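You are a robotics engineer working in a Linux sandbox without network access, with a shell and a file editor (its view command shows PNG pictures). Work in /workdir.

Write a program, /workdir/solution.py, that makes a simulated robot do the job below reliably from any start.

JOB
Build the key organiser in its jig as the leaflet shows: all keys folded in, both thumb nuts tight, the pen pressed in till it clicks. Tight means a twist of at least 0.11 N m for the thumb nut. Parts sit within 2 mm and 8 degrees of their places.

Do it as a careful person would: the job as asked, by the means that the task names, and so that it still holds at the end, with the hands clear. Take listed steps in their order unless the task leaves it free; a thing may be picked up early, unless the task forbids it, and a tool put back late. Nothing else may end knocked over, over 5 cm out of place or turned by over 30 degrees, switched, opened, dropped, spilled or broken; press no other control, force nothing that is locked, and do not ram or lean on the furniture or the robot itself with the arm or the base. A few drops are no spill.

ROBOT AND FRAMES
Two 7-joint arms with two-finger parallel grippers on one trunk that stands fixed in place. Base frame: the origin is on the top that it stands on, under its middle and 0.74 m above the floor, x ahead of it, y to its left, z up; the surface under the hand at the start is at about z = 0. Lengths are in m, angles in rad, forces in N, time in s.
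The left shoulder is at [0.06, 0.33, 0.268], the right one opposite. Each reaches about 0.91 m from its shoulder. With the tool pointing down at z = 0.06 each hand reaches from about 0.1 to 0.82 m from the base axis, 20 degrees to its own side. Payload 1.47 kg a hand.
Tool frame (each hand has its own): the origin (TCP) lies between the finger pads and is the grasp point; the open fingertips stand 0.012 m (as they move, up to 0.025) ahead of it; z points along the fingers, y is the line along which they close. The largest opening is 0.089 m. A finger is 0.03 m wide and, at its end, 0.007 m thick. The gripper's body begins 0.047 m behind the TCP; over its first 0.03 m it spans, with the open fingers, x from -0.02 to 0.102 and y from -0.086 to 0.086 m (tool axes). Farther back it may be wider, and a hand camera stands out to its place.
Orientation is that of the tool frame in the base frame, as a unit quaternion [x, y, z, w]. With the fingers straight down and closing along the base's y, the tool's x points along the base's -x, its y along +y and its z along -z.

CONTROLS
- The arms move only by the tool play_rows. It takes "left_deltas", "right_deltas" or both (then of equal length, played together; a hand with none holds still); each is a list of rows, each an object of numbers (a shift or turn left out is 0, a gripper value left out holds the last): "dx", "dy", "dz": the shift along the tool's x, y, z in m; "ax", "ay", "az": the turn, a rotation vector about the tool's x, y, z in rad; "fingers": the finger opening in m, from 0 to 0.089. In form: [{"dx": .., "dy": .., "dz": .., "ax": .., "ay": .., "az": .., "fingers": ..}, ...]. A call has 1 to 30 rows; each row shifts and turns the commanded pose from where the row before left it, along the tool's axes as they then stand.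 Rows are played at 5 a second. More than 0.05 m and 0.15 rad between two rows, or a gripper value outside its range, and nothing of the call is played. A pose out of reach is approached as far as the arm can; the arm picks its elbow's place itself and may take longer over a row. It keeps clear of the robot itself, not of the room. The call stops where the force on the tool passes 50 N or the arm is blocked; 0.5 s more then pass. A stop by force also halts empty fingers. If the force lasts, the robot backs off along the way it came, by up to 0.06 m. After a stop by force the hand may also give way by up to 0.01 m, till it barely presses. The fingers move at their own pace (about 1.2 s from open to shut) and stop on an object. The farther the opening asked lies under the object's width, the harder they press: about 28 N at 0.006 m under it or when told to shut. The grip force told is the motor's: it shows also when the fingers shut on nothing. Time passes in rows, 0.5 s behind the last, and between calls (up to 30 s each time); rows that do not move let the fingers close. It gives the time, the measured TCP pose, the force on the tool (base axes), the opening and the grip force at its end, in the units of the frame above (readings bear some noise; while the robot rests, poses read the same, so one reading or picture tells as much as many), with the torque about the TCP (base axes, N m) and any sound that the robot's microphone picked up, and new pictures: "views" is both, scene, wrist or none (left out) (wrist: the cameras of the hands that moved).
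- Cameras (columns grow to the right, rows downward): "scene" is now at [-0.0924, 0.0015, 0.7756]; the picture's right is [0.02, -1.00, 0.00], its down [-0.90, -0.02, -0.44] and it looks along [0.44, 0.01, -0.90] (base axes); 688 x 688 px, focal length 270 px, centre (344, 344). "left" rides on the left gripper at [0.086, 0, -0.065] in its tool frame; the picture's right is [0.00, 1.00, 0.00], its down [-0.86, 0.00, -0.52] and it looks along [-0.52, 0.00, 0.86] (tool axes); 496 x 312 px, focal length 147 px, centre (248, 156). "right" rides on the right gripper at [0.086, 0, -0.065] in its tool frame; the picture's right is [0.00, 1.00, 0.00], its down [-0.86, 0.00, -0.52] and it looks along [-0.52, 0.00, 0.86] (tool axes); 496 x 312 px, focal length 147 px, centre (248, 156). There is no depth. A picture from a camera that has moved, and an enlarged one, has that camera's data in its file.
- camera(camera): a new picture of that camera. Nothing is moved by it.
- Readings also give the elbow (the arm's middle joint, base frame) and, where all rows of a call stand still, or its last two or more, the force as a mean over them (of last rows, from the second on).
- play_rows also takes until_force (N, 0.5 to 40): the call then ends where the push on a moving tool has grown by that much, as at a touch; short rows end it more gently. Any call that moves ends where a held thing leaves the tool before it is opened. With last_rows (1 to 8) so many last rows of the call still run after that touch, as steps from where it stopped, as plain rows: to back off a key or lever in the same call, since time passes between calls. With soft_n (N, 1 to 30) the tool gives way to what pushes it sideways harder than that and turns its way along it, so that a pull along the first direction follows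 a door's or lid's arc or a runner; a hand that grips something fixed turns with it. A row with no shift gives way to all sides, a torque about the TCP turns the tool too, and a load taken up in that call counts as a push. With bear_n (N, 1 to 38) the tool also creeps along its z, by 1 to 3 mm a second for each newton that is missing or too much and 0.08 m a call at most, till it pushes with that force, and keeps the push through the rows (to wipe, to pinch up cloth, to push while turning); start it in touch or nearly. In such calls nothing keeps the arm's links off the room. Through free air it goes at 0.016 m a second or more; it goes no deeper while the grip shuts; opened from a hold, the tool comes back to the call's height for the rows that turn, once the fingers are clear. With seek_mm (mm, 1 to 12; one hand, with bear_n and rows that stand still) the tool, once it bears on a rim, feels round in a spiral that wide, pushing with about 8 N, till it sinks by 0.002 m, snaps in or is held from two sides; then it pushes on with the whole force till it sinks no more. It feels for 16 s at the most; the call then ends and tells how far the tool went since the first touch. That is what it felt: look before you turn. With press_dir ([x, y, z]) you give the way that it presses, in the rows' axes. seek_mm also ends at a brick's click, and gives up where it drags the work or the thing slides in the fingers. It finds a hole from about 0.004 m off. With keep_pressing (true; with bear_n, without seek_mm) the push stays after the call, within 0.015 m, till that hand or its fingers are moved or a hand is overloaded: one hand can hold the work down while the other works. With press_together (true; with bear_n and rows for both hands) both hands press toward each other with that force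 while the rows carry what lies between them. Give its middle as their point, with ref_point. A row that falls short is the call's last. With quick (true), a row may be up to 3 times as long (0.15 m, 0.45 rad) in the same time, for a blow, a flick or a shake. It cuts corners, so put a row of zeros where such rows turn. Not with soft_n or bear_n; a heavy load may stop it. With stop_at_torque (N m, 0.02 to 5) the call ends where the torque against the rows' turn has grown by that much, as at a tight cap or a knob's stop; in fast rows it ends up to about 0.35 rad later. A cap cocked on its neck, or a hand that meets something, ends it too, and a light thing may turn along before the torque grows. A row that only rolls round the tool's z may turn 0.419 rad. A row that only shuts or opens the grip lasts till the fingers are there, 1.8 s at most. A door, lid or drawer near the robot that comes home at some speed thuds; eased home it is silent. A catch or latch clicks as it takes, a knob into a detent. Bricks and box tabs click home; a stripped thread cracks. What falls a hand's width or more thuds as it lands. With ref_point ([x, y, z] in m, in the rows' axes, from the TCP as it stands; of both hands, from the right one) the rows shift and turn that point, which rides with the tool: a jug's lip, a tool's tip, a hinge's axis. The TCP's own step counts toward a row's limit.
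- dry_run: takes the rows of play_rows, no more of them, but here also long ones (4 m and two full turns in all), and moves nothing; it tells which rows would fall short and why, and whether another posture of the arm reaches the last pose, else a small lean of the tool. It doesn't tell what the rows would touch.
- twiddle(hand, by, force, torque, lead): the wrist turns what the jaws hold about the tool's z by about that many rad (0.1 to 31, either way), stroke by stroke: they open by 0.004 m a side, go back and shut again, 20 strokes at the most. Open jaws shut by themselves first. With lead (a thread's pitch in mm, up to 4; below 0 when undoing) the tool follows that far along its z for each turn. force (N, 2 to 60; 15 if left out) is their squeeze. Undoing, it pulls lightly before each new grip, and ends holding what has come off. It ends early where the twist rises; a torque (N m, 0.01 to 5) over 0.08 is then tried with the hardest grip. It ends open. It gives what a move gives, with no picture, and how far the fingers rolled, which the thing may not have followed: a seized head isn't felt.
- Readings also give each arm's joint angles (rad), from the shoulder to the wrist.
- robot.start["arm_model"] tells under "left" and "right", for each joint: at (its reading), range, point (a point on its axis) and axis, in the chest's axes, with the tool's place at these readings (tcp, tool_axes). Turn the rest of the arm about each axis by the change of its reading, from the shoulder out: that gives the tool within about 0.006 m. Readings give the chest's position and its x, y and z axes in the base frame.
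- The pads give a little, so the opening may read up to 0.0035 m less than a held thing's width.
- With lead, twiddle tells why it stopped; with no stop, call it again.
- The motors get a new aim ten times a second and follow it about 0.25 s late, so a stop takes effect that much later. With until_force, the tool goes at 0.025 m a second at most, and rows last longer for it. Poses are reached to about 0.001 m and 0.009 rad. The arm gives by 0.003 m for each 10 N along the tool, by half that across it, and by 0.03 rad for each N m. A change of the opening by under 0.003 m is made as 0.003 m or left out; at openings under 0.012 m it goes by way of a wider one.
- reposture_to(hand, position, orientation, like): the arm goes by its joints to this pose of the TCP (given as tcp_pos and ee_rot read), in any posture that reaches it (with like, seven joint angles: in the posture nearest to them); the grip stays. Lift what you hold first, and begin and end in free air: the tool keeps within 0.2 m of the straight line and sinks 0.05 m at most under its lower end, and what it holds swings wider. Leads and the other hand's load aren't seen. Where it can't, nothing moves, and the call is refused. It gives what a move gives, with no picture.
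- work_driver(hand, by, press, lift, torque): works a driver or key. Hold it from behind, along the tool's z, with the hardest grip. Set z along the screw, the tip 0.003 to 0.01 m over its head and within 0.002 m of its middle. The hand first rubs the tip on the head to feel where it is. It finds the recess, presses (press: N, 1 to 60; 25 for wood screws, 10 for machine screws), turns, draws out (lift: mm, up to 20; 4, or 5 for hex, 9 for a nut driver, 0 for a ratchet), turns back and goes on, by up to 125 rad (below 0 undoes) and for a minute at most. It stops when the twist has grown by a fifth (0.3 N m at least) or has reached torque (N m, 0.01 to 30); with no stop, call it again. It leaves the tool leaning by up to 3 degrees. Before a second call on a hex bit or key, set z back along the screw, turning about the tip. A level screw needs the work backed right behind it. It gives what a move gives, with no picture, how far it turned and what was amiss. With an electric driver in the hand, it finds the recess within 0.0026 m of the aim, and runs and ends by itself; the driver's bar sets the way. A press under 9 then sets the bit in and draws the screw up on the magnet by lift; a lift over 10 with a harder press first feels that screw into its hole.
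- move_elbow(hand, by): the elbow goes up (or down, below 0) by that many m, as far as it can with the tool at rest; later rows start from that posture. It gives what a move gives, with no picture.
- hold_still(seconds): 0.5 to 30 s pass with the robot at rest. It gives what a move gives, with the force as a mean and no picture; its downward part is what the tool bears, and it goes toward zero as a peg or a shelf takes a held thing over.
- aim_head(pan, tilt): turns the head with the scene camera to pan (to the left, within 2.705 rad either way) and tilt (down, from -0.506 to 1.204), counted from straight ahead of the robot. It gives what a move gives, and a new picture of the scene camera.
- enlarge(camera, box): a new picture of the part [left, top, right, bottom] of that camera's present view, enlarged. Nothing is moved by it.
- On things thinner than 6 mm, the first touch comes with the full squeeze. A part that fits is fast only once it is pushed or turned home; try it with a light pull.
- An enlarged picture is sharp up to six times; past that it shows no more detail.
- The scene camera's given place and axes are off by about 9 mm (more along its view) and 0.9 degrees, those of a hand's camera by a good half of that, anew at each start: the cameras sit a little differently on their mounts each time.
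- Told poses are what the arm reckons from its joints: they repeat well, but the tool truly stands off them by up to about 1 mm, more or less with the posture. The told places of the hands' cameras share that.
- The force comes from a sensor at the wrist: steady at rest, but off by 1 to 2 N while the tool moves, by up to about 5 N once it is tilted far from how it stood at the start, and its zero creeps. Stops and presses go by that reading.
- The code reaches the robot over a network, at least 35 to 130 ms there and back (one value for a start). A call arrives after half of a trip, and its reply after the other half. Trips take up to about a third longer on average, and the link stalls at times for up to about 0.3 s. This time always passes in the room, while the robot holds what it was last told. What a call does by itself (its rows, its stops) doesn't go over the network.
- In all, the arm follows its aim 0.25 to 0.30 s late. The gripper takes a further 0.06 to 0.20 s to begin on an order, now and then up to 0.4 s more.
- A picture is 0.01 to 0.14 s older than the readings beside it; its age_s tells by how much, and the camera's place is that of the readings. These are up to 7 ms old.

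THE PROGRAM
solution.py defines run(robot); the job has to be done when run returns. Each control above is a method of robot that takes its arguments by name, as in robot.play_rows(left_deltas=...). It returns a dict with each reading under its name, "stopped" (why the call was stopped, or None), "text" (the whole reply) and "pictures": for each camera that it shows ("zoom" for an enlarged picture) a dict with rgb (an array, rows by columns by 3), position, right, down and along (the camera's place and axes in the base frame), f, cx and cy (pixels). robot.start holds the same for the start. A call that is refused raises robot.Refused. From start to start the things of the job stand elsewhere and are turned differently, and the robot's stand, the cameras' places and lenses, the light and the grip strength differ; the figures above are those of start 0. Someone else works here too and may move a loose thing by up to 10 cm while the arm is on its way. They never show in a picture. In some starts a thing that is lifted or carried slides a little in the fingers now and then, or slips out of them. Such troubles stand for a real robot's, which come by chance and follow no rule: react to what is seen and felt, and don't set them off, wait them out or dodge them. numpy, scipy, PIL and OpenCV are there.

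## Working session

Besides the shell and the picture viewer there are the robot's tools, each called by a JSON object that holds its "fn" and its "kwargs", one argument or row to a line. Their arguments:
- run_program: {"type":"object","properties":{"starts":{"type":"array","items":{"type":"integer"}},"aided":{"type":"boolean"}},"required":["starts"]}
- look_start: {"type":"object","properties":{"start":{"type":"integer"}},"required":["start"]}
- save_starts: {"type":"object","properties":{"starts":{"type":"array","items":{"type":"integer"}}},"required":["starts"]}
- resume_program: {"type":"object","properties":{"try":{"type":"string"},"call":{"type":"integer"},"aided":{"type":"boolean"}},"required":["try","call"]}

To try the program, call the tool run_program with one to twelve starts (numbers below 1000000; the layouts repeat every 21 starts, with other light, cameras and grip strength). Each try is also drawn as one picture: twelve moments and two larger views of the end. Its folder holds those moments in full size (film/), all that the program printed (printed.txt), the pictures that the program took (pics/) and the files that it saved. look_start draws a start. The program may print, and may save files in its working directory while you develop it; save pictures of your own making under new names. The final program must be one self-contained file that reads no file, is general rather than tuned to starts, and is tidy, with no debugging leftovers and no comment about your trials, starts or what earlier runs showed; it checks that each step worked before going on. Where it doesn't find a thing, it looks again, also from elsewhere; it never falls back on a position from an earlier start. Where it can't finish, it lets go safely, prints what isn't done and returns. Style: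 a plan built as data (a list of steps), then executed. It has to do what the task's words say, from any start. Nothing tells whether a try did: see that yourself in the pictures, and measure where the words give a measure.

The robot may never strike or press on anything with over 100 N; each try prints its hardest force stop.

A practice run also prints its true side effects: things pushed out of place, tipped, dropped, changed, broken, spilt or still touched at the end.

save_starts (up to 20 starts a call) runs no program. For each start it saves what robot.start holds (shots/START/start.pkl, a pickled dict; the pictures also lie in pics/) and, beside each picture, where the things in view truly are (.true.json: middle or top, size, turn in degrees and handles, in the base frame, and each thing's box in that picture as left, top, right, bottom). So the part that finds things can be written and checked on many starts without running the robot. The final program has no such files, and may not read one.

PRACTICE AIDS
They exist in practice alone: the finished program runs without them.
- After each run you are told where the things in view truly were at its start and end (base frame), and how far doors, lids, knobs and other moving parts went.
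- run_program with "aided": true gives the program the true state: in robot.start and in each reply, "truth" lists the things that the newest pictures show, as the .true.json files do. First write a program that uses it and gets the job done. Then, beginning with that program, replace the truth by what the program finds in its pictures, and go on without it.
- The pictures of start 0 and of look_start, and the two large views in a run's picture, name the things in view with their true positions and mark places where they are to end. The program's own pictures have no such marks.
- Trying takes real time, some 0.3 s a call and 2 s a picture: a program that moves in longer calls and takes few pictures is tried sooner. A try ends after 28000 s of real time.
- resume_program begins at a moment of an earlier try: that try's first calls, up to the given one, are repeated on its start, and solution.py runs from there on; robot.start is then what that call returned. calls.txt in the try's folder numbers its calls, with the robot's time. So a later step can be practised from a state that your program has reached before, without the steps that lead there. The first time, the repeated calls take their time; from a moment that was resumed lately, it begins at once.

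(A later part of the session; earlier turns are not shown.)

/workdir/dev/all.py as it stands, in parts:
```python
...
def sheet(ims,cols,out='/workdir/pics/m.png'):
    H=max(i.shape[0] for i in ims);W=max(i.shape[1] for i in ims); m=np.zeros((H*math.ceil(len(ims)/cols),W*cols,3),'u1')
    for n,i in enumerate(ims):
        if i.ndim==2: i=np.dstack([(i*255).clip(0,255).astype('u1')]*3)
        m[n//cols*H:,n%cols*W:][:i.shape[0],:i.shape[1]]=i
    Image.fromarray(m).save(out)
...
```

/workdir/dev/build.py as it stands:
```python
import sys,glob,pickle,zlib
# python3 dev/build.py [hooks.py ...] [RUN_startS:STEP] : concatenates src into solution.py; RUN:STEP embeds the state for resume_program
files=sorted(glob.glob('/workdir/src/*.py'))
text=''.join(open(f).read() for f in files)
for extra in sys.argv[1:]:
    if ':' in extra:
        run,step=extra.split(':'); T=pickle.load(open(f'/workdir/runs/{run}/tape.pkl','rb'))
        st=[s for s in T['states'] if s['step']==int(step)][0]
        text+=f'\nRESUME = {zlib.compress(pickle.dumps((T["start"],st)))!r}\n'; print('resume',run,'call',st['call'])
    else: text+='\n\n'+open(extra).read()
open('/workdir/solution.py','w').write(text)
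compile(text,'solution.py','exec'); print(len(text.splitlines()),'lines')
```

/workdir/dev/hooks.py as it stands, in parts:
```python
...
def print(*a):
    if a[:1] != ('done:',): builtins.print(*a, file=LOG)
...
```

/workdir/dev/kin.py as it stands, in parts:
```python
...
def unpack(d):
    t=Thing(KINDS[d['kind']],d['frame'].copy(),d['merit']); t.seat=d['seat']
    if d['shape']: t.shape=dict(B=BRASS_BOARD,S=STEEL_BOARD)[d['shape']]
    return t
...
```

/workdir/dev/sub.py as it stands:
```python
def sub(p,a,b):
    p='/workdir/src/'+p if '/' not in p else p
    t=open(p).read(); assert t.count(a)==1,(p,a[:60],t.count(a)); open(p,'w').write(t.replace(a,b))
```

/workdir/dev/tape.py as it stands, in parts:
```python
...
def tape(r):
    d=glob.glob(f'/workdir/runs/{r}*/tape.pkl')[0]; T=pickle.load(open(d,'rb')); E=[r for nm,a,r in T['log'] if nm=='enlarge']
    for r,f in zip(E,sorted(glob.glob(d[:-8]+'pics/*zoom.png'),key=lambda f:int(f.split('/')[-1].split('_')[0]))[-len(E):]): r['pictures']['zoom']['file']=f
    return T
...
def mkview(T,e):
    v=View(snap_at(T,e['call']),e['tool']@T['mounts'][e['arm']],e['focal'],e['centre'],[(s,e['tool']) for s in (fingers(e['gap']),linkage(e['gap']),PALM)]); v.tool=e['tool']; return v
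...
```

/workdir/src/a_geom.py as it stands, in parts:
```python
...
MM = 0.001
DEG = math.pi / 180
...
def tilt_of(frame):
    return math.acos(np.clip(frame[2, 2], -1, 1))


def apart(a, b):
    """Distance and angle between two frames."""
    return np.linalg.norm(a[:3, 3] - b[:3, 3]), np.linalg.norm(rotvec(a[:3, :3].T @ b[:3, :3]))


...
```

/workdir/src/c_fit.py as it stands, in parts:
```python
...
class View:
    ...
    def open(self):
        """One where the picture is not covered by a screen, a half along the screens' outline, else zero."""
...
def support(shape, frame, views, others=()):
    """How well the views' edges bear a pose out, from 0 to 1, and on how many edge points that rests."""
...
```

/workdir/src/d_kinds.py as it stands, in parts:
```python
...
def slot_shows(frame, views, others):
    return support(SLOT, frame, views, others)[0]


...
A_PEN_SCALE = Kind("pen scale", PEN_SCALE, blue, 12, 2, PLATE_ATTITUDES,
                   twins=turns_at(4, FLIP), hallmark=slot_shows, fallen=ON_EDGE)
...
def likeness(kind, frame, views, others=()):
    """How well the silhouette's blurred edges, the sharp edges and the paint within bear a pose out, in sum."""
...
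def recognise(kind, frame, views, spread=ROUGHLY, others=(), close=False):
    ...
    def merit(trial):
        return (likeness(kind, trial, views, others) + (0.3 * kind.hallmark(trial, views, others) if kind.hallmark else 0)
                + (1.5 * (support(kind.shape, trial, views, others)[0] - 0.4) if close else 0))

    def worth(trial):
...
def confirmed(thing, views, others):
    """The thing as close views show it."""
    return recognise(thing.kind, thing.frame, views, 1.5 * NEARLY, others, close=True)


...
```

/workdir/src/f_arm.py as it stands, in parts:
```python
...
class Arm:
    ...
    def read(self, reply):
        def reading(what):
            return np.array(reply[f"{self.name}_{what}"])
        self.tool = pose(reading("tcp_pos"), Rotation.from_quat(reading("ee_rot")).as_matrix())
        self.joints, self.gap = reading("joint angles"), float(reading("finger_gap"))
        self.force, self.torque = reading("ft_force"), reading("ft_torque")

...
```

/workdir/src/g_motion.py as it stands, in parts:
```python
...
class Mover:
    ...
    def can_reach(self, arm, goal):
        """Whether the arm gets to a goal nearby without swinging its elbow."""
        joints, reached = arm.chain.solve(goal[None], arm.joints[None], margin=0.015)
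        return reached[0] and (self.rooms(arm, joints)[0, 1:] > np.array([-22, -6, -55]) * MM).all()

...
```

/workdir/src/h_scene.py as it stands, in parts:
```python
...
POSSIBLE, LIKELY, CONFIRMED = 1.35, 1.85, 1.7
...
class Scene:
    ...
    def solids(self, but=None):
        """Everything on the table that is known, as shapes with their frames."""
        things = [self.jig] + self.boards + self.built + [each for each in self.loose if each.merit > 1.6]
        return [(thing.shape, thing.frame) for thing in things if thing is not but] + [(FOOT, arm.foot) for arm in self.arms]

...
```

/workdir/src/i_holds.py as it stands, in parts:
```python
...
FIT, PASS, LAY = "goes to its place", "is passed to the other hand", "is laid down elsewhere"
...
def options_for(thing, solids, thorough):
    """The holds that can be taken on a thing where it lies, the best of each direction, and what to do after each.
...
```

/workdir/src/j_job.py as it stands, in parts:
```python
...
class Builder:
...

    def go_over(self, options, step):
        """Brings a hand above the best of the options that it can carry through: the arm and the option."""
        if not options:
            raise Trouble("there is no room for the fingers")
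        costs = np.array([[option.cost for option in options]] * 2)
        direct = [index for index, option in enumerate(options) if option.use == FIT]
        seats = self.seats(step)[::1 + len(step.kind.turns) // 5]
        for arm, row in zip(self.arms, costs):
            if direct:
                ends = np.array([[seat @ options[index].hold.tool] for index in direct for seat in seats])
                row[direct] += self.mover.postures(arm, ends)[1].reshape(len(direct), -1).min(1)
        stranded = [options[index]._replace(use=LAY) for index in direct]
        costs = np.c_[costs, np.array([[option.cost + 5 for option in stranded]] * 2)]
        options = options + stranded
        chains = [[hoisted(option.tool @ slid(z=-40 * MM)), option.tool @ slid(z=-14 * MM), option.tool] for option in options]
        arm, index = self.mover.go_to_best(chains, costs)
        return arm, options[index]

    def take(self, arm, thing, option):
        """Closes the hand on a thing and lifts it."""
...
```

```bash
cd /workdir && cat src/i_holds.py src/e_chain.py; cat dev/hooks.py | head -120; cat dev/t_conf.py
```

```text
# ---------------------------------------------------------------- ways to hold the parts

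FIT, PASS, LAY = "goes to its place", "is passed to the other hand", "is laid down elsewhere"
Hold = namedtuple("Hold", "tool width opening face cost use")
Option = namedtuple("Option", "cost use hold tool on_floor")
MOST_LEAN, LAYING_LEANS = 52 * DEG, (38, 25, 12, 0)
LEAST_BITE, SPARE = 1.3 * MM, 13 * MM
ACROSS, ALONG, ROUND = attitudes([0, 180]), attitudes([90, 270]), attitudes(range(0, 360, 30))
OVERTURNED = attitudes([0, 180], (180, 0))
LEANS, ANY_LEAN = (0, 15, -15, 26, -26, 36, -36), range(-180, 180, 10)
SLIDES = (0, 4, -4, 7, -7, 9, -9, 11, -11, 13, -13)


@lru_cache(maxsize=None)
def hand(width, opening):
    """The room that the hand takes while its fingers close from opening to width."""
    shape = Shape()
    for side in (1, -1):
        for half, inner, outer, end, radius in ((16, 0.5, 6.9, 0, 3.6), (8, 6.9, 13.9, -6.4, 7.9)):
            outline = [*oblong(2 * half, 90, radius, y=end - 45, steps=3)[:8], (half, end - 45), (-half, end - 45)]
            shape.solid([(x, side * (gap / MM / 2 + y), fingertip(gap) / MM + z)
                         for gap in (width, opening) for y in (inner, outer) for x, z in outline])
    return shape.join(linkage(opening), np.eye(4)).join(BULK, np.eye(4))


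def bite(hold):
    """How far within the pads' edges the held face reaches."""
    x, _, z = apply(inverse(hold.tool), hold.face).T
    run = np.array([x[-2] - x[0], z[-2] - z[0]])
    slant = np.abs(unit(run)).sum() if np.linalg.norm(run) > 3 * MM else 1
    return slant * np.minimum(15 * MM - np.abs(x), fingertip(hold.width) - 1.5 * MM - z).max()


def holds(width, at, patch, ways, depth, leans=LEANS, slides=SLIDES, cost=0.0, floor=None, use=PASS):
    """Holds on two faces that lie width apart, all in mm and degrees.

    The faces' patch is so long and high round the point at. Each way turns the tool about that point, a lean turns
    it about the line of closing, a slide shifts it sideways, and the fingertips pass the point by depth at most.
    Holds with a floor, a height that the fingers end above, are those in which the thing can go to its place."""
    tip, result = fingertip(width * MM), []
    face = np.array([(u, 0, v) for u in np.linspace(-0.5, 0.5, 41) for v in (-0.5, 0.5)]) * np.insert(patch, 1, 0) * MM
    ends = np.array([(x, 0, z) for x, z in oblong(32, 20, 3.6, y=tip / MM - 10)]) * MM
    for way, lean, slide in itertools.product(ways, leans, slides):
        frame = pose(np.array(at) * MM, way)
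        tool = frame @ FINGERS_DOWN @ spun(Y, lean * DEG) @ slid(slide * MM, 0, depth * MM - tip)
        price = cost + abs(slide) / 25
        if floor is not None:
            tool = shifted(tool, Z * max(floor * MM - apply(tool, ends)[:, 2].min(), 0))
            price += abs(lean) / 35
        result.append(Hold(tool, width * MM, width * MM + SPARE, apply(frame, face), price, use if floor is None else FIT))
    return [hold for hold in result if bite(hold) > LEAST_BITE]


def plate_holds(height, depth, ways=ACROSS, **options):
    return [hold for x in (0, 14, -14, 28, -28, 42, -42)
            for hold in holds(26, (x, 0, height), (12, 2), ways, depth, slides=(0, 10, -10), cost=abs(x) / 60, **options)]


def rough_holds(thing):
    """Holds on a thing's outermost points wherever two of them face each other: good enough to lay it elsewhere."""
    result = []
    for yaw, lean in itertools.product(range(0, 360, 15), (0, 22, -22, 40, -40)):
        frame = inverse(thing.frame) @ down_at(thing.centre, yaw * DEG) @ spun(Y, lean * DEG)
        points = apply(inverse(frame), thing.shape.edges[:, :3])
        for x in np.arange(points[:, 0].min() - 11 * MM, points[:, 0].max() + 12 * MM, 4 * MM):
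            between = points[np.abs(points[:, 0] - x) < 16 * MM]
            low, high = between[:, 1].min(), between[:, 1].max()
            one, other = (between[np.abs(between[:, 1] - side) < 0.6 * MM] for side in (low, high))
            width = max(round((high - low) / MM), 2) * MM
            skews = np.linalg.norm((one[:, None] - other)[..., ::2], axis=-1) / width
            depths = np.maximum(one[:, None, 2], other[:, 2])
            i, j = np.unravel_index(np.argmin(skews + depths / (8 * MM)), skews.shape)
            touch = np.array([(one[i, 0] + other[j, 0]) / 2, (low + high) / 2, depths[i, j]])
            if skews[i, j] < 0.75 and width < 70 * MM:
                tool = frame @ slid(x, touch[1], touch[2] + 5 * MM - fingertip(width))
                cost = 1 + 2 * skews[i, j] + np.linalg.norm(touch) / (50 * MM)
                result.append(Hold(tool, width, width + SPARE, apply(frame, [touch, touch]), cost, LAY))
    return [hold for hold in result if bite(hold) > LEAST_BITE]


def key_holds(ways, **options):
    return (holds(22, (0, 0, 1.1), (6, 2.2), ways, 5.5, **options)
            + holds(7.8, (28, 0, 1.1), (12, 2.2), ways, 4, cost=1.2, **options))


KEY_HOLDS = (key_holds(ACROSS, floor=-4.4) + key_holds(OVERTURNED)
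             + holds(54.8, (16.4, -1, 1.1), (1, 2.2), ALONG, 5.5, slides=SLIDES[:7], cost=1.5, floor=-4.4))
HOLDS = {
    A_POST_SCALE: (plate_holds(5, 3, floor=2) + plate_holds(1, 5, OVERTURNED)
                   + [hold for x in (POST_AT, -POST_AT)
                      for hold in holds(5, (x, 0, 24), (2, 4), ROUND, 10, slides=(0,), cost=1.6, floor=8)
                      + holds(5, (x, 0, 22), (2, 4), ALONG, 10, ANY_LEAN, (0, 8, -8), cost=1.6)]),
    A_BRASS_KEY: KEY_HOLDS,
    A_STEEL_KEY: KEY_HOLDS,
    A_LINER: plate_holds(1, 5.5, floor=-4.5),
    A_RING: holds(18, (0, 0, 1.5), (1, 3), ROUND, 5, floor=-3.5),
    A_PEN_SCALE: (plate_holds(7, 7, floor=0) + plate_holds(1, 7, OVERTURNED)
                  + holds(8, (0, 0, 4), (12, 20), attitudes([0, 180], (90, 0), (-90, 0)), 3, cost=1)),
    A_NUT: (holds(19.6, (0, 0, 3), (1, 2), ROUND, 6, (0,), (0,), floor=-3)
            + holds(19.6, (0, 0, 2), (1, 2), ROUND, 5, ANY_LEAN, (0, 5, -5, 9, -9), use=LAY)
            + holds(12, (0, 0, 0), (6, 6), attitudes(range(0, 360, 90)) @ turn(Y, 90 * DEG) @ turn(Z, 90 * DEG), 4,
                    slides=(0,), cost=2, use=LAY)),
    A_PEN: (holds(6, (0, 0, 8.5), (10, 2), ACROSS, 4, slides=(0, 8, -8), floor=4.5)
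            + holds(62, (-1.1, 0, 0), (0, 0), ALONG, 6, ANY_LEAN)),
}


def clearances(shape, tools, solids):
    """The least room between the shape, at each of these poses, and the solids or the table."""
    tools, middle = np.array(tools), np.mean(tools, axis=0)[:3, 3]
    own = shape.points @ tools[:, :3, :3].transpose(0, 2, 1) + tools[:, None, :3, 3]
    room = own[..., 2].min(1)
    for solid, frame in solids:
        points = apply(frame, solid.skin)
        points = points[np.linalg.norm(points - middle, axis=1) < 0.11]
        if len(points):
            local = ((points - tools[:, None, :3, 3]) @ tools[:, :3, :3]).astype(np.float32)
            room = np.min([room, shape.distance(local).min(1), solid.distance(apply(inverse(frame), own)).min(1)], axis=0)
    return room


def laid(shape, tool, width):
    """The shape's pose on the table, as near upright as a hand at this pose on it can set it down, and a cost.

    That counts the tilt that is left and how far the shape is still to fall because the fingers touch first."""
    choices = []
    for lean in LAYING_LEANS:
        excess = max(math.acos(np.clip(-tool[2, 2], -1, 1)) - lean * DEG, 0)
        frame = spun(unit(np.cross(tool[:3, 2], -Z) + 1e-6 * tool[:3, 1]), excess)
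        own = apply(frame, shape.points)[:, 2].min()
        fall = max(own - apply(frame @ tool, hand(width, width).points)[:, 2].min(), 0)
        choices.append((shifted(frame, Z * (fall - own)), (excess / (25 * DEG)) ** 2 / (1 + excess) + fall / (3 * MM)))
    return min(choices, key=lambda choice: choice[1])


def cleared(frame, candidates, solids, spare, wanted=0.0):
    """Those of the holds that keep a bite when drawn up out of the solids, so drawn up, with the room round them."""
    result = []
    for width in sorted({hold.width for hold in candidates}):
        group, shape = [hold for hold in candidates if hold.width == width], hand(width, width + spare)
        for _ in range(5):
            if not group:
                break
            rooms = clearances(shape, [frame @ hold.tool for hold in group], solids) - wanted
            free = [(hold._replace(opening=width + spare), room) for hold, room in zip(group, rooms) if room > -0.05 * MM]
            if free:
                above = clearances(shape, [shifted(frame @ hold.tool, 3 * MM * Z) for hold, _ in free], solids)
                result += [(hold, room, side_room) for (hold, room), side_room in zip(free, above)]
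            group = [hold._replace(tool=shifted(hold.tool, -room * frame[2, :3]))
                     for hold, room in zip(group, rooms) if room <= -0.05 * MM]
            group = [hold for hold in group if bite(hold) > LEAST_BITE]
    return result


def hold_cost(hold):
    return hold.cost + 3 * MM / bite(hold) - 0.5


def second_holds(kind, first):
    """The holds in which the other hand can take over a thing from the first hold, the best first."""
    frame = slid(z=1)
    giver = [(hand(first.width, first.width + SPARE), frame @ first.tool)]
    takes = [hold for hold in HOLDS[kind] if hold.use == FIT and hold.tool[:3, 2] @ first.tool[:3, 2] < 0.4]
    return sorted((hold for hold, _, _ in cleared(frame, takes, giver, SPARE, 3.5 * MM) if bite(hold) > 2.4 * MM), key=hold_cost)


def options_for(thing, solids, thorough):
    """The holds that can be taken on a thing where it lies, the best of each direction, and what to do after each.

    Unless it is to be thorough, the search ends as soon as there are some good ones."""
    options, best = [], {}
    usable = [hold for hold in HOLDS[thing.kind] if (thing.frame @ hold.tool)[2, 2] < -math.cos(MOST_LEAN)]
    for group in ([hold for hold in usable if hold.use == FIT], [hold for hold in usable if hold.use != FIT], None):
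        for spare, extra in ((SPARE, 0), (SPARE / 2, 1)):
            if thorough or sum(option.cost < (2.5 if option.use == FIT else 2) for option in options) < 4:
                for hold, room, side_room in cleared(thing.frame, rough_holds(thing) if group is None else group, solids, spare):
                    tool = thing.frame @ hold.tool
                    cost = (hold_cost(hold) + extra + 2 * shortfall(side_room, 2.4 * MM)
                            + (math.acos(min(-tool[2, 2], 1)) / (50 * DEG)) ** 2)
                    options.append(Option(cost, hold.use, hold, tool, room < 0.8 * MM))
    for option in sorted(options, key=lambda each: each.cost):
        best.setdefault((option.use, tuple(option.hold.tool[:3, :3].round(2).ravel() + 0)), option)
    return sorted((planned(thing, option) for option in best.values()), key=lambda each: each.cost)


def planned(thing, option):
    """Adds to an option's cost what has to follow it."""
    if option.use == FIT:
        return option
    for hold in second_holds(thing.kind, option.hold)[:1] if option.use == PASS else ():
        return option._replace(cost=option.cost + hold_cost(hold) + 2)
    return option._replace(use=LAY, cost=option.cost + 4 + laid(thing.shape, option.hold.tool, option.hold.width)[1])


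def meeting_poses(first, second, side):
    """Poses in the air for a thing on which two tools lie so, with the second one toward that side of the robot."""
    across = unit(first[:3, 2] - second[:3, 2])
    facing = Rotation.align_vectors([side * Y], [across])[0].as_matrix()
    return [pose((x, 0, 0.2), turn(Z, yaw * DEG) @ turn(Y, spin * DEG) @ facing)
            for x in (0.24, 0.32) for yaw in (0, 25, -25) for spin in range(0, 360, 30)]


# ---------------------------------------------------------------- arm kinematics

COLUMN, SHOULDER, UPPER_ARM = slice(3), slice(5), slice(6)
MOVING, ARM, WRIST_AND_HAND = slice(3, None), slice(3, 11), slice(8, None)
NEARLY_STRETCHED = 0.7


class Chain:
    """One arm's joints, with balls that stand for its links. Postures come in batches, seven angles each."""

    def __init__(self, model, chest):
        self.rest = np.array(model["at"])
        self.low, self.high = np.array(model["range"]).T
        self.low[3] = NEARLY_STRETCHED
        self.points = apply(chest, model["point"])
        self.axes = unit(np.array(model["axis"]) @ chest[:3, :3].T)
        self.skews = np.cross(np.eye(3), self.axes[:, None])
        self.tcp = chest @ pose(model["tcp"], Rotation.from_matrix(np.transpose(model["tool_axes"])).as_matrix())
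        self.shoulder = self.points[1]
        elbow, wrist, flange = self.points[[3, 5, 6]]
        balls = [(0, self.shoulder * (1, 1, 0.15), 0.065), (0, self.shoulder * (1, 1, 0.55), 0.06),
                 (0, self.shoulder, 0.06), *[(0, self.shoulder + side * self.axes[1], 0.06) for side in (-0.058, 0.058)],
                 (1, (self.shoulder + self.points[2]) / 2, 0.06), (2, elbow, 0.08),
                 (3, (elbow + wrist) / 2, 0.06), (4, wrist, 0.055),
                 (5, flange - 0.09 * self.tcp[:3, 2], 0.05), (5, flange - 0.02 * self.tcp[:3, 2], 0.045)]
        balls += [(6, apply(self.tcp, place), radius) for place, radius in (
            ((0, 0, -0.1), 0.045), ((0.08, 0, -0.07), 0.035), ((0, 0.045, -0.045), 0.03),
            ((0, -0.045, -0.045), 0.03), ((0, 0, 0), 0.028))]
        self.owners, self.centres, self.radii = (np.array(column) for column in zip(*balls))

    def links(self, joints):
        """How each link is displaced from where it stood at the start."""
        angles = (joints - self.rest)[..., None, None]
        moves = np.tile(np.eye(4), angles.shape[:-2] + (1, 1))
        moves[..., :3, :3] += np.sin(angles) * self.skews + (1 - np.cos(angles)) * (self.skews @ self.skews)
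        moves[..., :3, 3] = self.points - (moves[..., :3, :3] @ self.points[..., None])[..., 0]
        for k in range(1, 7):
            moves[..., k, :, :] = moves[..., k - 1, :, :] @ moves[..., k, :, :]
        return moves

    def tool(self, joints):
        return self.links(joints)[..., 6, :, :] @ self.tcp

    def balls(self, joints):
        moves = self.links(joints)[..., self.owners, :, :]
        return (moves[..., :3, :3] @ self.centres[..., None])[..., 0] + moves[..., :3, 3]

    def seeds(self, goals, twist):
        """Elbow-up postures near the goals, with the third joint at twist."""
        joints = np.tile((0, -0.3, twist, 2.1, 0, 1.3, 0.0), (len(goals), 1))
        have, want = self.tool(joints[0])[:3, 3] - self.shoulder, goals[:, :3, 3] - self.shoulder
        joints[:, 0] = (np.arctan2(want[:, 1], want[:, 0]) - math.atan2(have[1], have[0])) * self.axes[0, 2]
        rest = self.tool(joints)[:, :3, :3].transpose(0, 2, 1) @ goals[:, :3, :3]
        roll = np.arctan2(rest[:, 1, 0] - rest[:, 0, 1], rest[:, 0, 0] + rest[:, 1, 1])
        joints[:, 6] = roll * np.sign(self.axes[6] @ self.tcp[:3, 2])
        return joints

    def solve(self, goals, joints, rounds=14, margin=0.04):
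        """Postures that reach the goals from these seeds with the third joint held, and which of them do."""
        joints = np.array(joints, float)
        for _ in range(rounds):
            moves = self.links(joints)
            tool = moves[:, 6] @ self.tcp
            axes = (moves[..., :3, :3] @ self.axes[..., None])[..., 0]
            points = (moves[..., :3, :3] @ self.points[..., None])[..., 0] + moves[..., :3, 3]
            slopes = np.concatenate([np.cross(axes, tool[:, None, :3, 3] - points), 0.2 * axes], 2)
            slopes[:, 2] = 0
            miss = np.c_[goals[:, :3, 3] - tool[:, :3, 3],
                         0.1 * np.cross(tool[:, :3, :3], goals[:, :3, :3], axis=1).sum(2)]
            normal = slopes @ slopes.transpose(0, 2, 1) + 1e-5 * np.eye(7)
            step = np.linalg.solve(normal, slopes @ miss[..., None])[..., 0]
            joints += step / np.maximum(np.abs(step).max(1, keepdims=True) / 0.4, 1)
        joints[:, 6] = (joints[:, 6] + math.pi) % (2 * math.pi) - math.pi
        return joints, (np.linalg.norm(miss, axis=1) < 1 * MM) & (self.margins(joints).min(1) > margin)

    def margins(self, joints):
        return np.minimum(joints - self.low, self.high - joints)

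    def own_room(self, balls):
        """The least room between the wrist or hand and the arm's own foot and upper arm."""
        gaps = np.linalg.norm(balls[..., UPPER_ARM, None, :] - balls[..., None, WRIST_AND_HAND, :], axis=-1)
        return (gaps - self.radii[UPPER_ARM, None] - self.radii[WRIST_AND_HAND]).min((-1, -2))

    def room(self, balls, others, which=MOVING):
        """The least room between this arm's moving links and some of the other arm's balls."""
        gaps = np.linalg.norm(balls[..., MOVING, None, :] - others[which], axis=-1)
        return (gaps - self.radii[MOVING, None] - self.radii[which]).min((-1, -2))
# dev only: records every reply, can replay a recording, prints diagnostics
import pickle, time, traceback, os, zlib
np.set_printoptions(precision=2, suppress=True, linewidth=200)
REPLAY = None  # (path, number of calls)
import faulthandler, builtins
LOG = open('log.txt', 'w', buffering=1); faulthandler.enable(LOG)
def print(*a):
    if a[:1] != ('done:',): builtins.print(*a, file=LOG)
U6 = np.array([MM] * 3 + [DEG] * 3)
class Tape:
    def __init__(s, robot, old=None, upto=0):
        s.robot, s.log, s.old, s.upto = robot, [], old, upto
        s.Refused = robot.Refused
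        s.start = old['start'] if old else robot.start
        s.truth = []
    def __getattr__(s, name):
        def f(**a):
            n = len(s.log)
            if s.old and n < s.upto:
                nm, _, r = s.old['log'][n]
                if nm != name: raise SystemExit(f'replay differs at call {n + 1}: {nm} vs {name}')
            else:
                try: r = getattr(s.robot, name)(**a)
                except s.Refused as e: r = str(e)
            s.log.append((name, a, r))
            if isinstance(r, str): print(f'  #{n + 1} {name} refused: {r[:200]}'); raise s.Refused(r)
            if r.get('truth'): s.truth = r['truth']
            if r.get('stopped') and 'until_force' not in a: print(f'  #{n + 1} {name} stopped: {r["stopped"][:110]}')
            if name == 'twiddle': print(f'  #{n + 1} twiddle', {k: v for k, v in a.items() if k != 'hand'}, r['time_s'], np.array(r[a['hand'] + '_tcp_pos']) * 1000, r[a['hand'] + '_ft_force'], r[a['hand'] + '_ft_torque'], r[a['hand'] + '_finger_gap'], [l[:230] for l in r['text'].split('\n') if not l.startswith(('left_', 'right_', 'chest', 'head', 'time_s', 'truth'))])
            if name not in ('dry_run', 'twiddle', 'enlarge'):
                odd = [l[:200] for l in r['text'].split('\n') if not l.startswith(('left_', 'right_', 'chest', 'head', 'time_s', 'truth', 'stopped', 'left joints', 'right joints'))]
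                odd = [l for l in odd if not l.startswith(('stopped in row', 'hardest press', 'stops so far'))]
                if odd: print(f'  #{n + 1} {name} says', odd)
            return r
        return f
TAPE = None
def wrap(cls, name, after):
    f = getattr(cls, name)
    def g(*a, **k):
        r = f(*a, **k); after(r, *a, **k); return r
    setattr(cls, name, g)
def no(): return f' #{len(TAPE.log)}'
def brief(t): return f'{t.kind.name[:7]} {t.merit:.2f} {(t.centre * 1000).round().astype(int).tolist()} t{tilt_of(t.frame) / DEG:.0f}'
def near_truth(t):
    ts = [e for e in TAPE.truth if t.kind.name.split()[0] in e['name']]
    e = min(ts, key=lambda e: np.linalg.norm(t.centre - e['centre']), default=None)
    return '' if e is None else f"err {(t.centre - e['centre']) / MM} t{e['tilt']} y{e['yaw']}"
wrap(Scene, 'find_fixtures', lambda r, s: print(no(), 'fixtures', [brief(t) for t in [s.jig] + s.boards + s.mover.standing]))
wrap(Scene, 'take_stock', lambda r, s, c, kinds, v: print(no(), 'stock', [brief(t) for t in s.loose if t.kind in kinds]))
wrap(Scene, 'confirm', lambda r, s, arm, t: print(no(), 'confirm', arm.name, brief(t), round(yaw_of(t.frame) / DEG), near_truth(t)))
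wrap(Builder, 'go_over', lambda r, s, *a: print(no(), 'over', r[0].name, {FIT: 'fit', PASS: 'pass', LAY: 'lay'}[r[1].use], f'cost {r[1].cost:.1f} w{r[1].hold.width / MM:.0f} lean{math.acos(min(1, -r[1].tool[2, 2])) / DEG:.0f}', 'floor' * bool(r[1].on_floor), r[0].joints))
wrap(Builder, 'close_on', lambda r, s, arm, t, o: print(no(), f'closed gap {arm.gap / MM:.1f} bite {bite(o.hold) / MM:.1f} grip-plan', (offset_of(t.grip, inverse(o.hold.tool)) / U6)[:3]))
def _lies(r, t, seat):
    f = __import__('sys')._getframe(2)
    if 'merits' in f.f_locals: print(no(), 'lies', r, np.round(f.f_locals['merits'], 2), offset_of(t.kind.tidy(t.frame), t.kind.tidy(seat)) / U6)
_la = lies_at
def lies_at(t, seat):
    r = _la(t, seat); _lies(r, t, seat); return r
wrap(Scene, 'is_seated', lambda r, s, t, v: print(no(), 'seated', r, near_truth(t)))
wrap(Scene, 'unbook', lambda r, s, t, seen: print(no(), 'unbooked', brief(seen), near_truth(seen)))
wrap(Arm, 'bear', lambda r, arm, f, gap=None, **o: gap is None and print(no(), 'bore', f, o, arm.tool[:3, 3] / MM, arm.force, arm.held and near_truth(arm.held)))
wrap(Builder, 'lay_down', lambda r, s, arm: print(no(), 'laid', brief(s.scene.loose[-1])))
wrap(Builder, 'hand_over', lambda r, s, arm: print(no(), 'handed over'))
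_sh = Builder.sight_held
def sight_held(s, arm, view):
    before = arm.held.grip; _sh(s, arm, view)
    print(no(), 'held', offset_of(arm.held.grip, before) / U6, f'{support(arm.held.shape, arm.held.frame, [view])[0]:.2f} gap {arm.gap / MM:.1f}', near_truth(arm.held))
Builder.sight_held = sight_held
_sj = Scene.sight_jig
def sight_jig(s, view):
    before = s.jig.frame; r = _sj(s, view)
    print(no(), 'jig', r, offset_of(s.jig.frame, before) / U6, f'z{s.jig.frame[2, 3] / MM:.1f} sup {support(JIG, s.jig.frame, [view], s.screens())[0]:.2f}',
          *(('posts', (inverse(s.jig.frame) @ s.base)[:2, 3] / MM, round(yaw_of(inverse(s.jig.frame) @ s.base) / DEG, 2)) if s.built and r else ()))
    return r
Scene.sight_jig = sight_jig
wrap(Builder, 'lower', lambda r, s, arm, step, *a: print(no(), f'lowered to {r:.1f} of {step.entry:.1f} F', arm.force, 'off', (inverse(s.scene.base @ step.seat) @ arm.held.frame)[:2, 3] / MM, f't={TAPE.log[-1][2]["time_s"]}', near_truth(arm.held)))
KINDS = {k.name: k for k in (A_LEAFLET, A_BOARD, A_JIG) + BRASS_SET + STEEL_SET}
STATES = []
def pack(t): return dict(kind=t.kind.name, frame=t.frame, merit=t.merit, seat=getattr(t, 'seat', None), shape='B' if t.shape is BRASS_BOARD else 'S' if t.shape is STEEL_BOARD else None)
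def unpack(d):
    t = Thing(KINDS[d['kind']], d['frame'], d['merit']); t.seat = d['seat']
    if d['shape']: t.shape = dict(B=BRASS_BOARD, S=STEEL_BOARD)[d['shape']]
    return t
_do = Builder.do
def do(s, step):
    c = s.scene; n = next(i for i, e in enumerate(PLAN) if e is step)
    if n < SKIP[0]: return True
    print('STEP', n)
    STATES.append(dict(step=n, call=len(TAPE.log) + SKIP[1], mounts=[a.mount for a in s.arms], aims=[a.aim for a in s.arms], jig=pack(c.jig), base=c.base, sides=s.mover.sides,
                       **{k: [pack(t) for t in v] for k, v in dict(boards=c.boards, loose=c.loose, built=c.built, standing=s.mover.standing).items()}))
    return _do(s, step)
Builder.do = do
SKIP = [0, 0]
def restore(c, st):
    for a, m, aim in zip(c.arms, st['mounts'], st['aims']): a.mount, a.aim = m, aim; a.read(TAPE.robot.start)
    c.jig, c.base, c.mover.sides = unpack(st['jig']), st['base'], st['sides']
    c.boards, c.loose, c.built, c.mover.standing = ([unpack(d) for d in st[k]] for k in ('boards', 'loose', 'built', 'standing'))
    for b in c.boards: c.homes.update(dict.fromkeys(BRASS_SET if b.shape is BRASS_BOARD else STEEL_SET, b))
    for t in c.built: c.wanted[t.kind] -= 1
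VIEWS = []; BUILDER = []
wrap(Builder, '__init__', lambda r, s, *a: BUILDER.append(s))
def _rec(v, arm, *a):
    h, c = arm.held, BUILDER[0].scene; f = __import__('sys')._getframe(2)
    VIEWS.append(dict(call=len(TAPE.log), arm=arm.name, gap=arm.gap, why=f.f_code.co_name, held=h and h.kind.name, grip=h and h.grip.copy(), built=[(t.kind.name, t.seat) for t in c.built],
                      jig=c.jig and c.jig.frame.copy(), base=c.base, focal=v.focal, centre=v.centre + .5, tool=v.tool, thing=pack(f.f_locals['thing']) if f.f_locals.get('thing') else None, loose=[pack(t) for t in c.loose]))
wrap(Arm, 'snap', _rec)
RESUME = None
_run = run
def run(robot):
    global TAPE
    TAPE = Tape(robot)
    if RESUME:
        TAPE.start, st = pickle.loads(zlib.decompress(RESUME))
        for p in TAPE.start['pictures'].values(): p['rgb'] = np.zeros(p['rgb'], 'u1')
        SKIP[:] = st['step'], st['call']; Scene.survey = lambda c: restore(c, st)
    t = time.process_time()
    try: _run(TAPE)
    except BaseException: print(traceback.format_exc()[-1500:])
    finally:
        builtins.print('END', *open('log.txt').read().splitlines()[-1:])
# regression of close looks: python3 dev/t_conf.py "thumb nut,pen" [part/of]
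exec(open('/workdir/dev/kin.py').read())
names=sys.argv[1].split(','); part,of=map(int,(sys.argv[2] if len(sys.argv)>2 else '0/1').split('/'))
E={n:[] for n in names}
for d in sorted(glob.glob('/workdir/runs/02[5-7]_start*/tape.pkl'))[part::of]:
    run=d.split('/')[-2]; T=tape(run+'/' if 0 else run[:]) if 0 else None
    T=pickle.load(open(d,'rb')); Z_=[r for nm,a,r in T['log'] if nm=='enlarge']
    for r,f in zip(Z_,sorted(glob.glob(d[:-8]+'pics/*zoom.png'),key=lambda f:int(f.split('/')[-1].split('_')[0]))[-len(Z_):]): r['pictures']['zoom']['file']=f
    C=[v for v in T['views'] if v['why']=='confirm']
    for a in range(0,len(C)-1,2):
        th=unpack(C[a]['thing'])
        if th.kind.name not in names: continue
        views=[mkview(T,e) for e in C[a:a+2]]
        others=[(t.shape,t.frame) for t in map(unpack,C[a]['loose']) if t.merit>LIKELY and not np.allclose(t.frame,th.frame)]
        truth=[e for c in C[a:a+2] for e in T['log'][c['call']-1][2].get('truth',[]) if {'pen':'mini pen','post scale':'post scale'}.get(th.kind.name,th.kind.name.split()[0]) in e['name'] and (th.kind.name!='pen scale' or 'scale' in e['name'])]
        t=min(truth,key=lambda e:np.linalg.norm(th.centre-e['centre']),default=None)
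        real=t is not None and np.linalg.norm(th.centre-t['centre'])<.015
        t0=time.time(); seen=confirmed(th,views,others); t0=time.time()-t0
        s=support(th.shape,seen.frame,views,others)[0]
        if real:
            e=(seen.centre-t['centre'])*1000; tt=min(t['tilt'],180-t['tilt']) if th.kind.reversible else t['tilt']; dt=abs(tilt_of(seen.frame)/DEG-tt)
            E[th.kind.name].append([*np.abs(e),dt,seen.merit,s,t0])
            if np.abs(e[:2]).max()>2 or abs(e[2])>2.6 or dt>7 or seen.merit<CONFIRMED+.05: print(' ',run,C[a]['call'],brief(seen),f'sup {s:.2f}',e.round(1),'true tilt',t['tilt'])
        else: print('  ghost',run,C[a]['call'],brief(seen),f'sup {s:.2f}')
for n in names: print(n,len(E[n]),np.median(E[n],0).round(2),'min',np.min(E[n],0)[4:6].round(2))
```

```bash
cd /workdir && export OMP_NUM_THREADS=1 && python3 - <<'E'
exec(open('/workdir/dev/sub.py').read())
sub('j_job.py','''        for _ in range(5):
            options = options_for(thing, self.scene.solids(thing), thorough)
            near = [option for option in options if chosen and (option.use == chosen.use or chosen.use == LAY)
                    and option.cost < chosen.cost + 1 and np.less(apart(option.tool, chosen.tool), (20 * MM, 16 * DEG)).all()
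                    and self.mover.can_reach(arm, option.tool)]
            if near and options[0].cost > min(near[0].cost, chosen.cost) - 3 - 9 * thorough:
                self.take(arm, thing, near[0])
                return arm
''','''        for looks in range(6):
            options = options_for(thing, self.scene.solids(thing), thorough)
            option = chosen and self.at_hand(arm, chosen, options, fussy=looks < 2)
            if option:
                self.take(arm, thing, option)
                return arm
''')
sub('j_job.py','''    def go_over(self, options, step):''','''    def at_hand(self, arm, chosen, options, fussy):
        """The best option that the hand, brought here for the chosen one, can take from where it is, if it is good enough."""
        leeway, dearer = ((20 * MM, 16 * DEG), 1) if fussy else ((30 * MM, 25 * DEG), 4)
        for option in options:
            if fussy and (chosen.use not in (option.use, LAY) or min(option.cost, chosen.cost) > options[0].cost + 3):
                continue
            if (option.cost < chosen.cost + dearer and np.less(apart(option.tool, chosen.tool), leeway).all()
                    and self.mover.can_reach(arm, option.tool)):
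                return option
        return None

    def go_over(self, options, step):''')
E
python3 dev/build.py dev/hooks.py
(timeout 560 python3 dev/t_conf.py "brass key,steel key,spacer ring,liner,post scale,pen scale" 0/2 > /tmp/c0.txt 2>&1 &) ; timeout 560 python3 dev/t_conf.py "brass key,steel key,spacer ring,liner,post scale,pen scale" 1/2 > /tmp/c1.txt 2>&1; sleep 15; cat /tmp/c0.txt /tmp/c1.txt | cut -c1-170
```

```text
2389 lines
  026_start11 335 pen sca 2.66 [320, -265, 20] t175 y86 sup 0.64 [-0.3  0.1 -0.2] true tilt 0
brass key 29 [0.31 0.68 0.38 0.07 2.56 0.71 1.48] min [2.11 0.62]
steel key 17 [0.48 0.31 0.47 0.1  2.83 0.74 1.38] min [2.69 0.7 ]
spacer ring 19 [0.32 0.31 0.4  3.3  2.64 0.63 1.28] min [2.28 0.49]
liner 8 [0.27 0.43 0.29 0.12 2.89 0.77 1.41] min [2.25 0.53]
post scale 11 [0.3  0.34 0.29 0.16 2.76 0.68 1.73] min [1.94 0.36]
pen scale 8 [0.32 0.24 0.39 0.19 2.71 0.61 2.08] min [2.39 0.48]
  025_start5 42 post sc 1.73 [149, 149, 24] t21 y78 sup 0.28 [-0.9  0.   1.2] true tilt 21
  ghost 025_start5 170 post sc 1.54 [329, -333, 34] t0 y90 sup 0.28
  ghost 025_start5 228 post sc 1.63 [329, -366, 33] t0 y90 sup 0.27
  ghost 025_start5 263 post sc 1.24 [128, 151, 34] t0 y74 sup 0.25
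  ghost 025_start5 365 post sc 0.00 [331, -359, 27] t8 y88 sup 0.40
  ghost 025_start5 425 post sc 2.14 [329, -360, 33] t0 y90 sup 0.43
  ghost 026_start10 294 spacer  1.14 [382, 304, 19] t73 y-85 sup 0.27
  ghost 026_start10 398 spacer  1.76 [351, 84, 27] t90 y-76 sup 0.35
  ghost 026_start10 408 spacer  1.74 [352, 84, 32] t73 y-79 sup 0.36
  ghost 026_start10 425 spacer  0.00 [391, 223, 58] t39 y117 sup 0.13
  026_start4 76 post sc 1.89 [284, 106, 32] t0 y161 sup 0.33 [ 1.2 -2.4  0.4] true tilt 13
  027_start2 260 brass k 2.60 [266, 379, 14] t43 y-96 sup 0.71 [-0.3 -0.4 -0.2] true tilt 33
brass key 35 [0.33 0.33 0.39 0.06 2.6  0.7  1.45] min [1.92 0.63]
steel key 22 [0.31 0.22 0.55 0.07 2.86 0.75 1.48] min [2.55 0.64]
spacer ring 24 [0.61 0.2  0.78 0.42 2.67 0.65 1.22] min [2.43 0.55]
liner 11 [0.23 0.27 0.28 0.07 2.93 0.77 1.51] min [2.82 0.72]
post scale 21 [0.65 0.29 0.4  0.22 2.77 0.68 1.72] min [1.73 0.28]
pen scale 10 [0.15 0.21 0.42 0.15 2.76 0.6  1.95] min [2.49 0.53]
```

```bash
cd /workdir && export OMP_NUM_THREADS=1 && cat > /tmp/a.py <<'E'
exec(open('/workdir/dev/kin.py').read())
import itertools
for run in ['026_start11','026_start4','026_start5','027_start0','026_start9','027_start7','026_start2','026_start12']:
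    T=tape(run)
    C=[v for v in T['views'] if v['why']=='confirm']
    for a in range(0,len(C)-1,2):
        th=unpack(C[a]['thing'])
        if th.kind is not A_PEN_SCALE: continue
        views=[mkview(T,e) for e in C[a:a+2]]
        others=[(t.shape,t.frame) for t in map(unpack,C[a]['loose']) if t.merit>LIKELY and not np.allclose(t.frame,th.frame)]
        seen=confirmed(th,views,others)
        for fr in (seen.frame, seen.frame@A_PEN_SCALE.twins[0]):
            print(run,C[a]['call'],round(tilt_of(fr)/DEG),'like %.2f slot %.2f sup %.2f'%(likeness(th.kind,fr,views,others),slot_shows(fr,views,others),support(th.shape,fr,views,others)[0]))
        if run=='026_start11' and C[a]['call']==335:
            sheet([v.rgb for v in views],2)
E
python3 /tmp/a.py
```

```text
026_start11 335 175 like 2.31 slot 0.00 sup 0.64
026_start11 335 5 like 2.24 slot 0.36 sup 0.57
026_start4 372 0 like 2.25 slot 0.56 sup 0.58
026_start4 372 180 like 2.25 slot 0.00 sup 0.58
026_start5 292 0 like 2.30 slot 0.69 sup 0.63
026_start5 292 180 like 2.27 slot 0.00 sup 0.60
027_start0 284 0 like 2.25 slot 0.61 sup 0.58
027_start0 284 180 like 2.20 slot 0.00 sup 0.53
026_start9 314 0 like 2.11 slot 0.51 sup 0.48
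026_start9 314 180 like 2.07 slot 0.00 sup 0.44
027_start7 275 0 like 2.36 slot 0.71 sup 0.69
027_start7 275 180 like 2.40 slot 0.00 sup 0.73
026_start12 289 0 like 2.08 slot 0.66 sup 0.54
026_start12 289 180 like 2.01 slot 0.00 sup 0.47
```

View /workdir/pics/m.png

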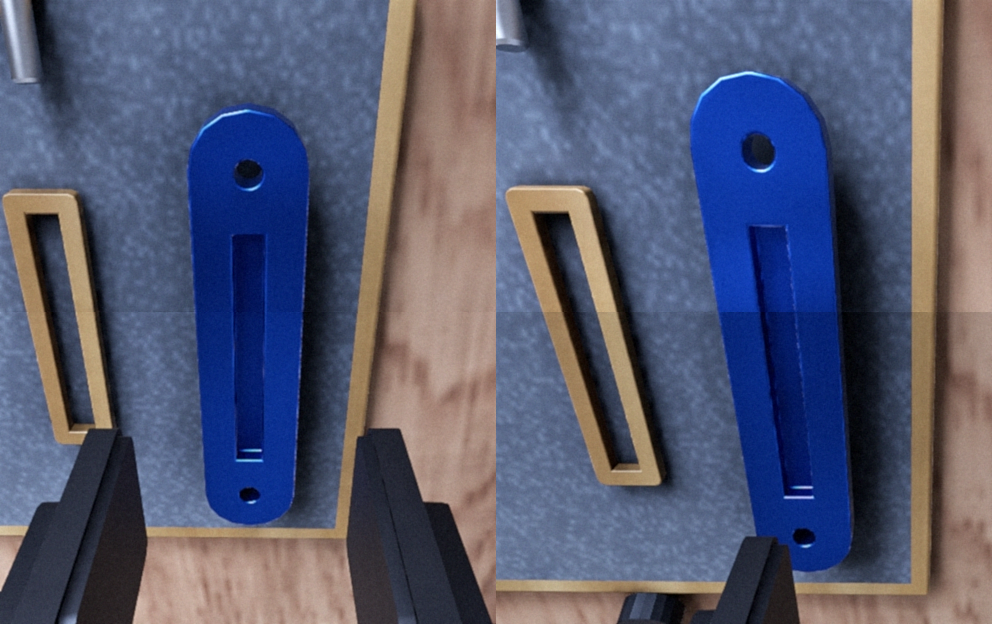

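```bash
cd /workdir && export OMP_NUM_THREADS=1 && python3 - <<'E'
exec(open('/workdir/dev/sub.py').read())
sub('d_kinds.py','''        return (likeness(kind, trial, views, others) + (0.3 * kind.hallmark(trial, views, others) if kind.hallmark else 0)
                + (1.5 * (support(kind.shape, trial, views, others)[0] - 0.4) if close else 0))
''','''        detail = kind.hallmark(trial, views, others) if kind.hallmark else 0
        edges = 1.5 * (support(kind.shape, trial, views, others)[0] - 0.4) + 0.5 * detail if close else 0
        return likeness(kind, trial, views, others) + 0.3 * detail + edges
''')
E
python3 dev/build.py dev/hooks.py
(timeout 560 python3 dev/t_conf.py "pen,pen scale" 0/2 > /tmp/c0.txt 2>&1 &) ; timeout 560 python3 dev/t_conf.py "pen,pen scale" 1/2 > /tmp/c1.txt 2>&1; sleep 15; cat /tmp/c0.txt /tmp/c1.txt | cut -c1-170
```

```text
2390 lines
  025_start4 389 pen 2.98 [425, -218, 3] t90 y85 sup 0.55 [ 0.1  2.  -0. ] true tilt 90
  025_start4 438 pen 2.87 [425, -218, 4] t96 y85 sup 0.53 [-0.5  2.   0.7] true tilt 90
  026_start1 391 pen 2.86 [257, -119, 4] t95 y-119 sup 0.70 [-0.8 -2.6  0.6] true tilt 90
  026_start1 421 pen 3.28 [257, -114, 3] t90 y-150 sup 0.63 [-2.5 -1.9  0.1] true tilt 90
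  026_start1 429 pen 3.09 [257, -115, 4] t100 y-151 sup 0.74 [-1.5 -2.7  1.1] true tilt 90
  026_start9 458 pen 2.84 [337, -34, 2] t90 y-150 sup 0.46 [-2.1 -1.3 -0.9] true tilt 90
pen 14 [1.11 1.55 0.53 1.19 2.97 0.63 3.19] min [2.61 0.46]
pen scale 8 [0.32 0.26 0.39 0.17 2.99 0.59 2.04] min [2.65 0.48]
  026_start4 538 pen 2.95 [425, -218, 3] t90 y85 sup 0.53 [ 0.4  2.2 -0.4] true tilt 90
  027_start10 450 pen 3.00 [305, -323, 12] t67 y125 sup 0.59 [0.1 0.7 0.9] true tilt 90
pen 13 [0.28 1.11 0.67 0.06 3.   0.59 3.26] min [2.38 0.46]
pen scale 10 [0.15 0.2  0.43 0.15 3.07 0.6  1.93] min [2.82 0.53]
```

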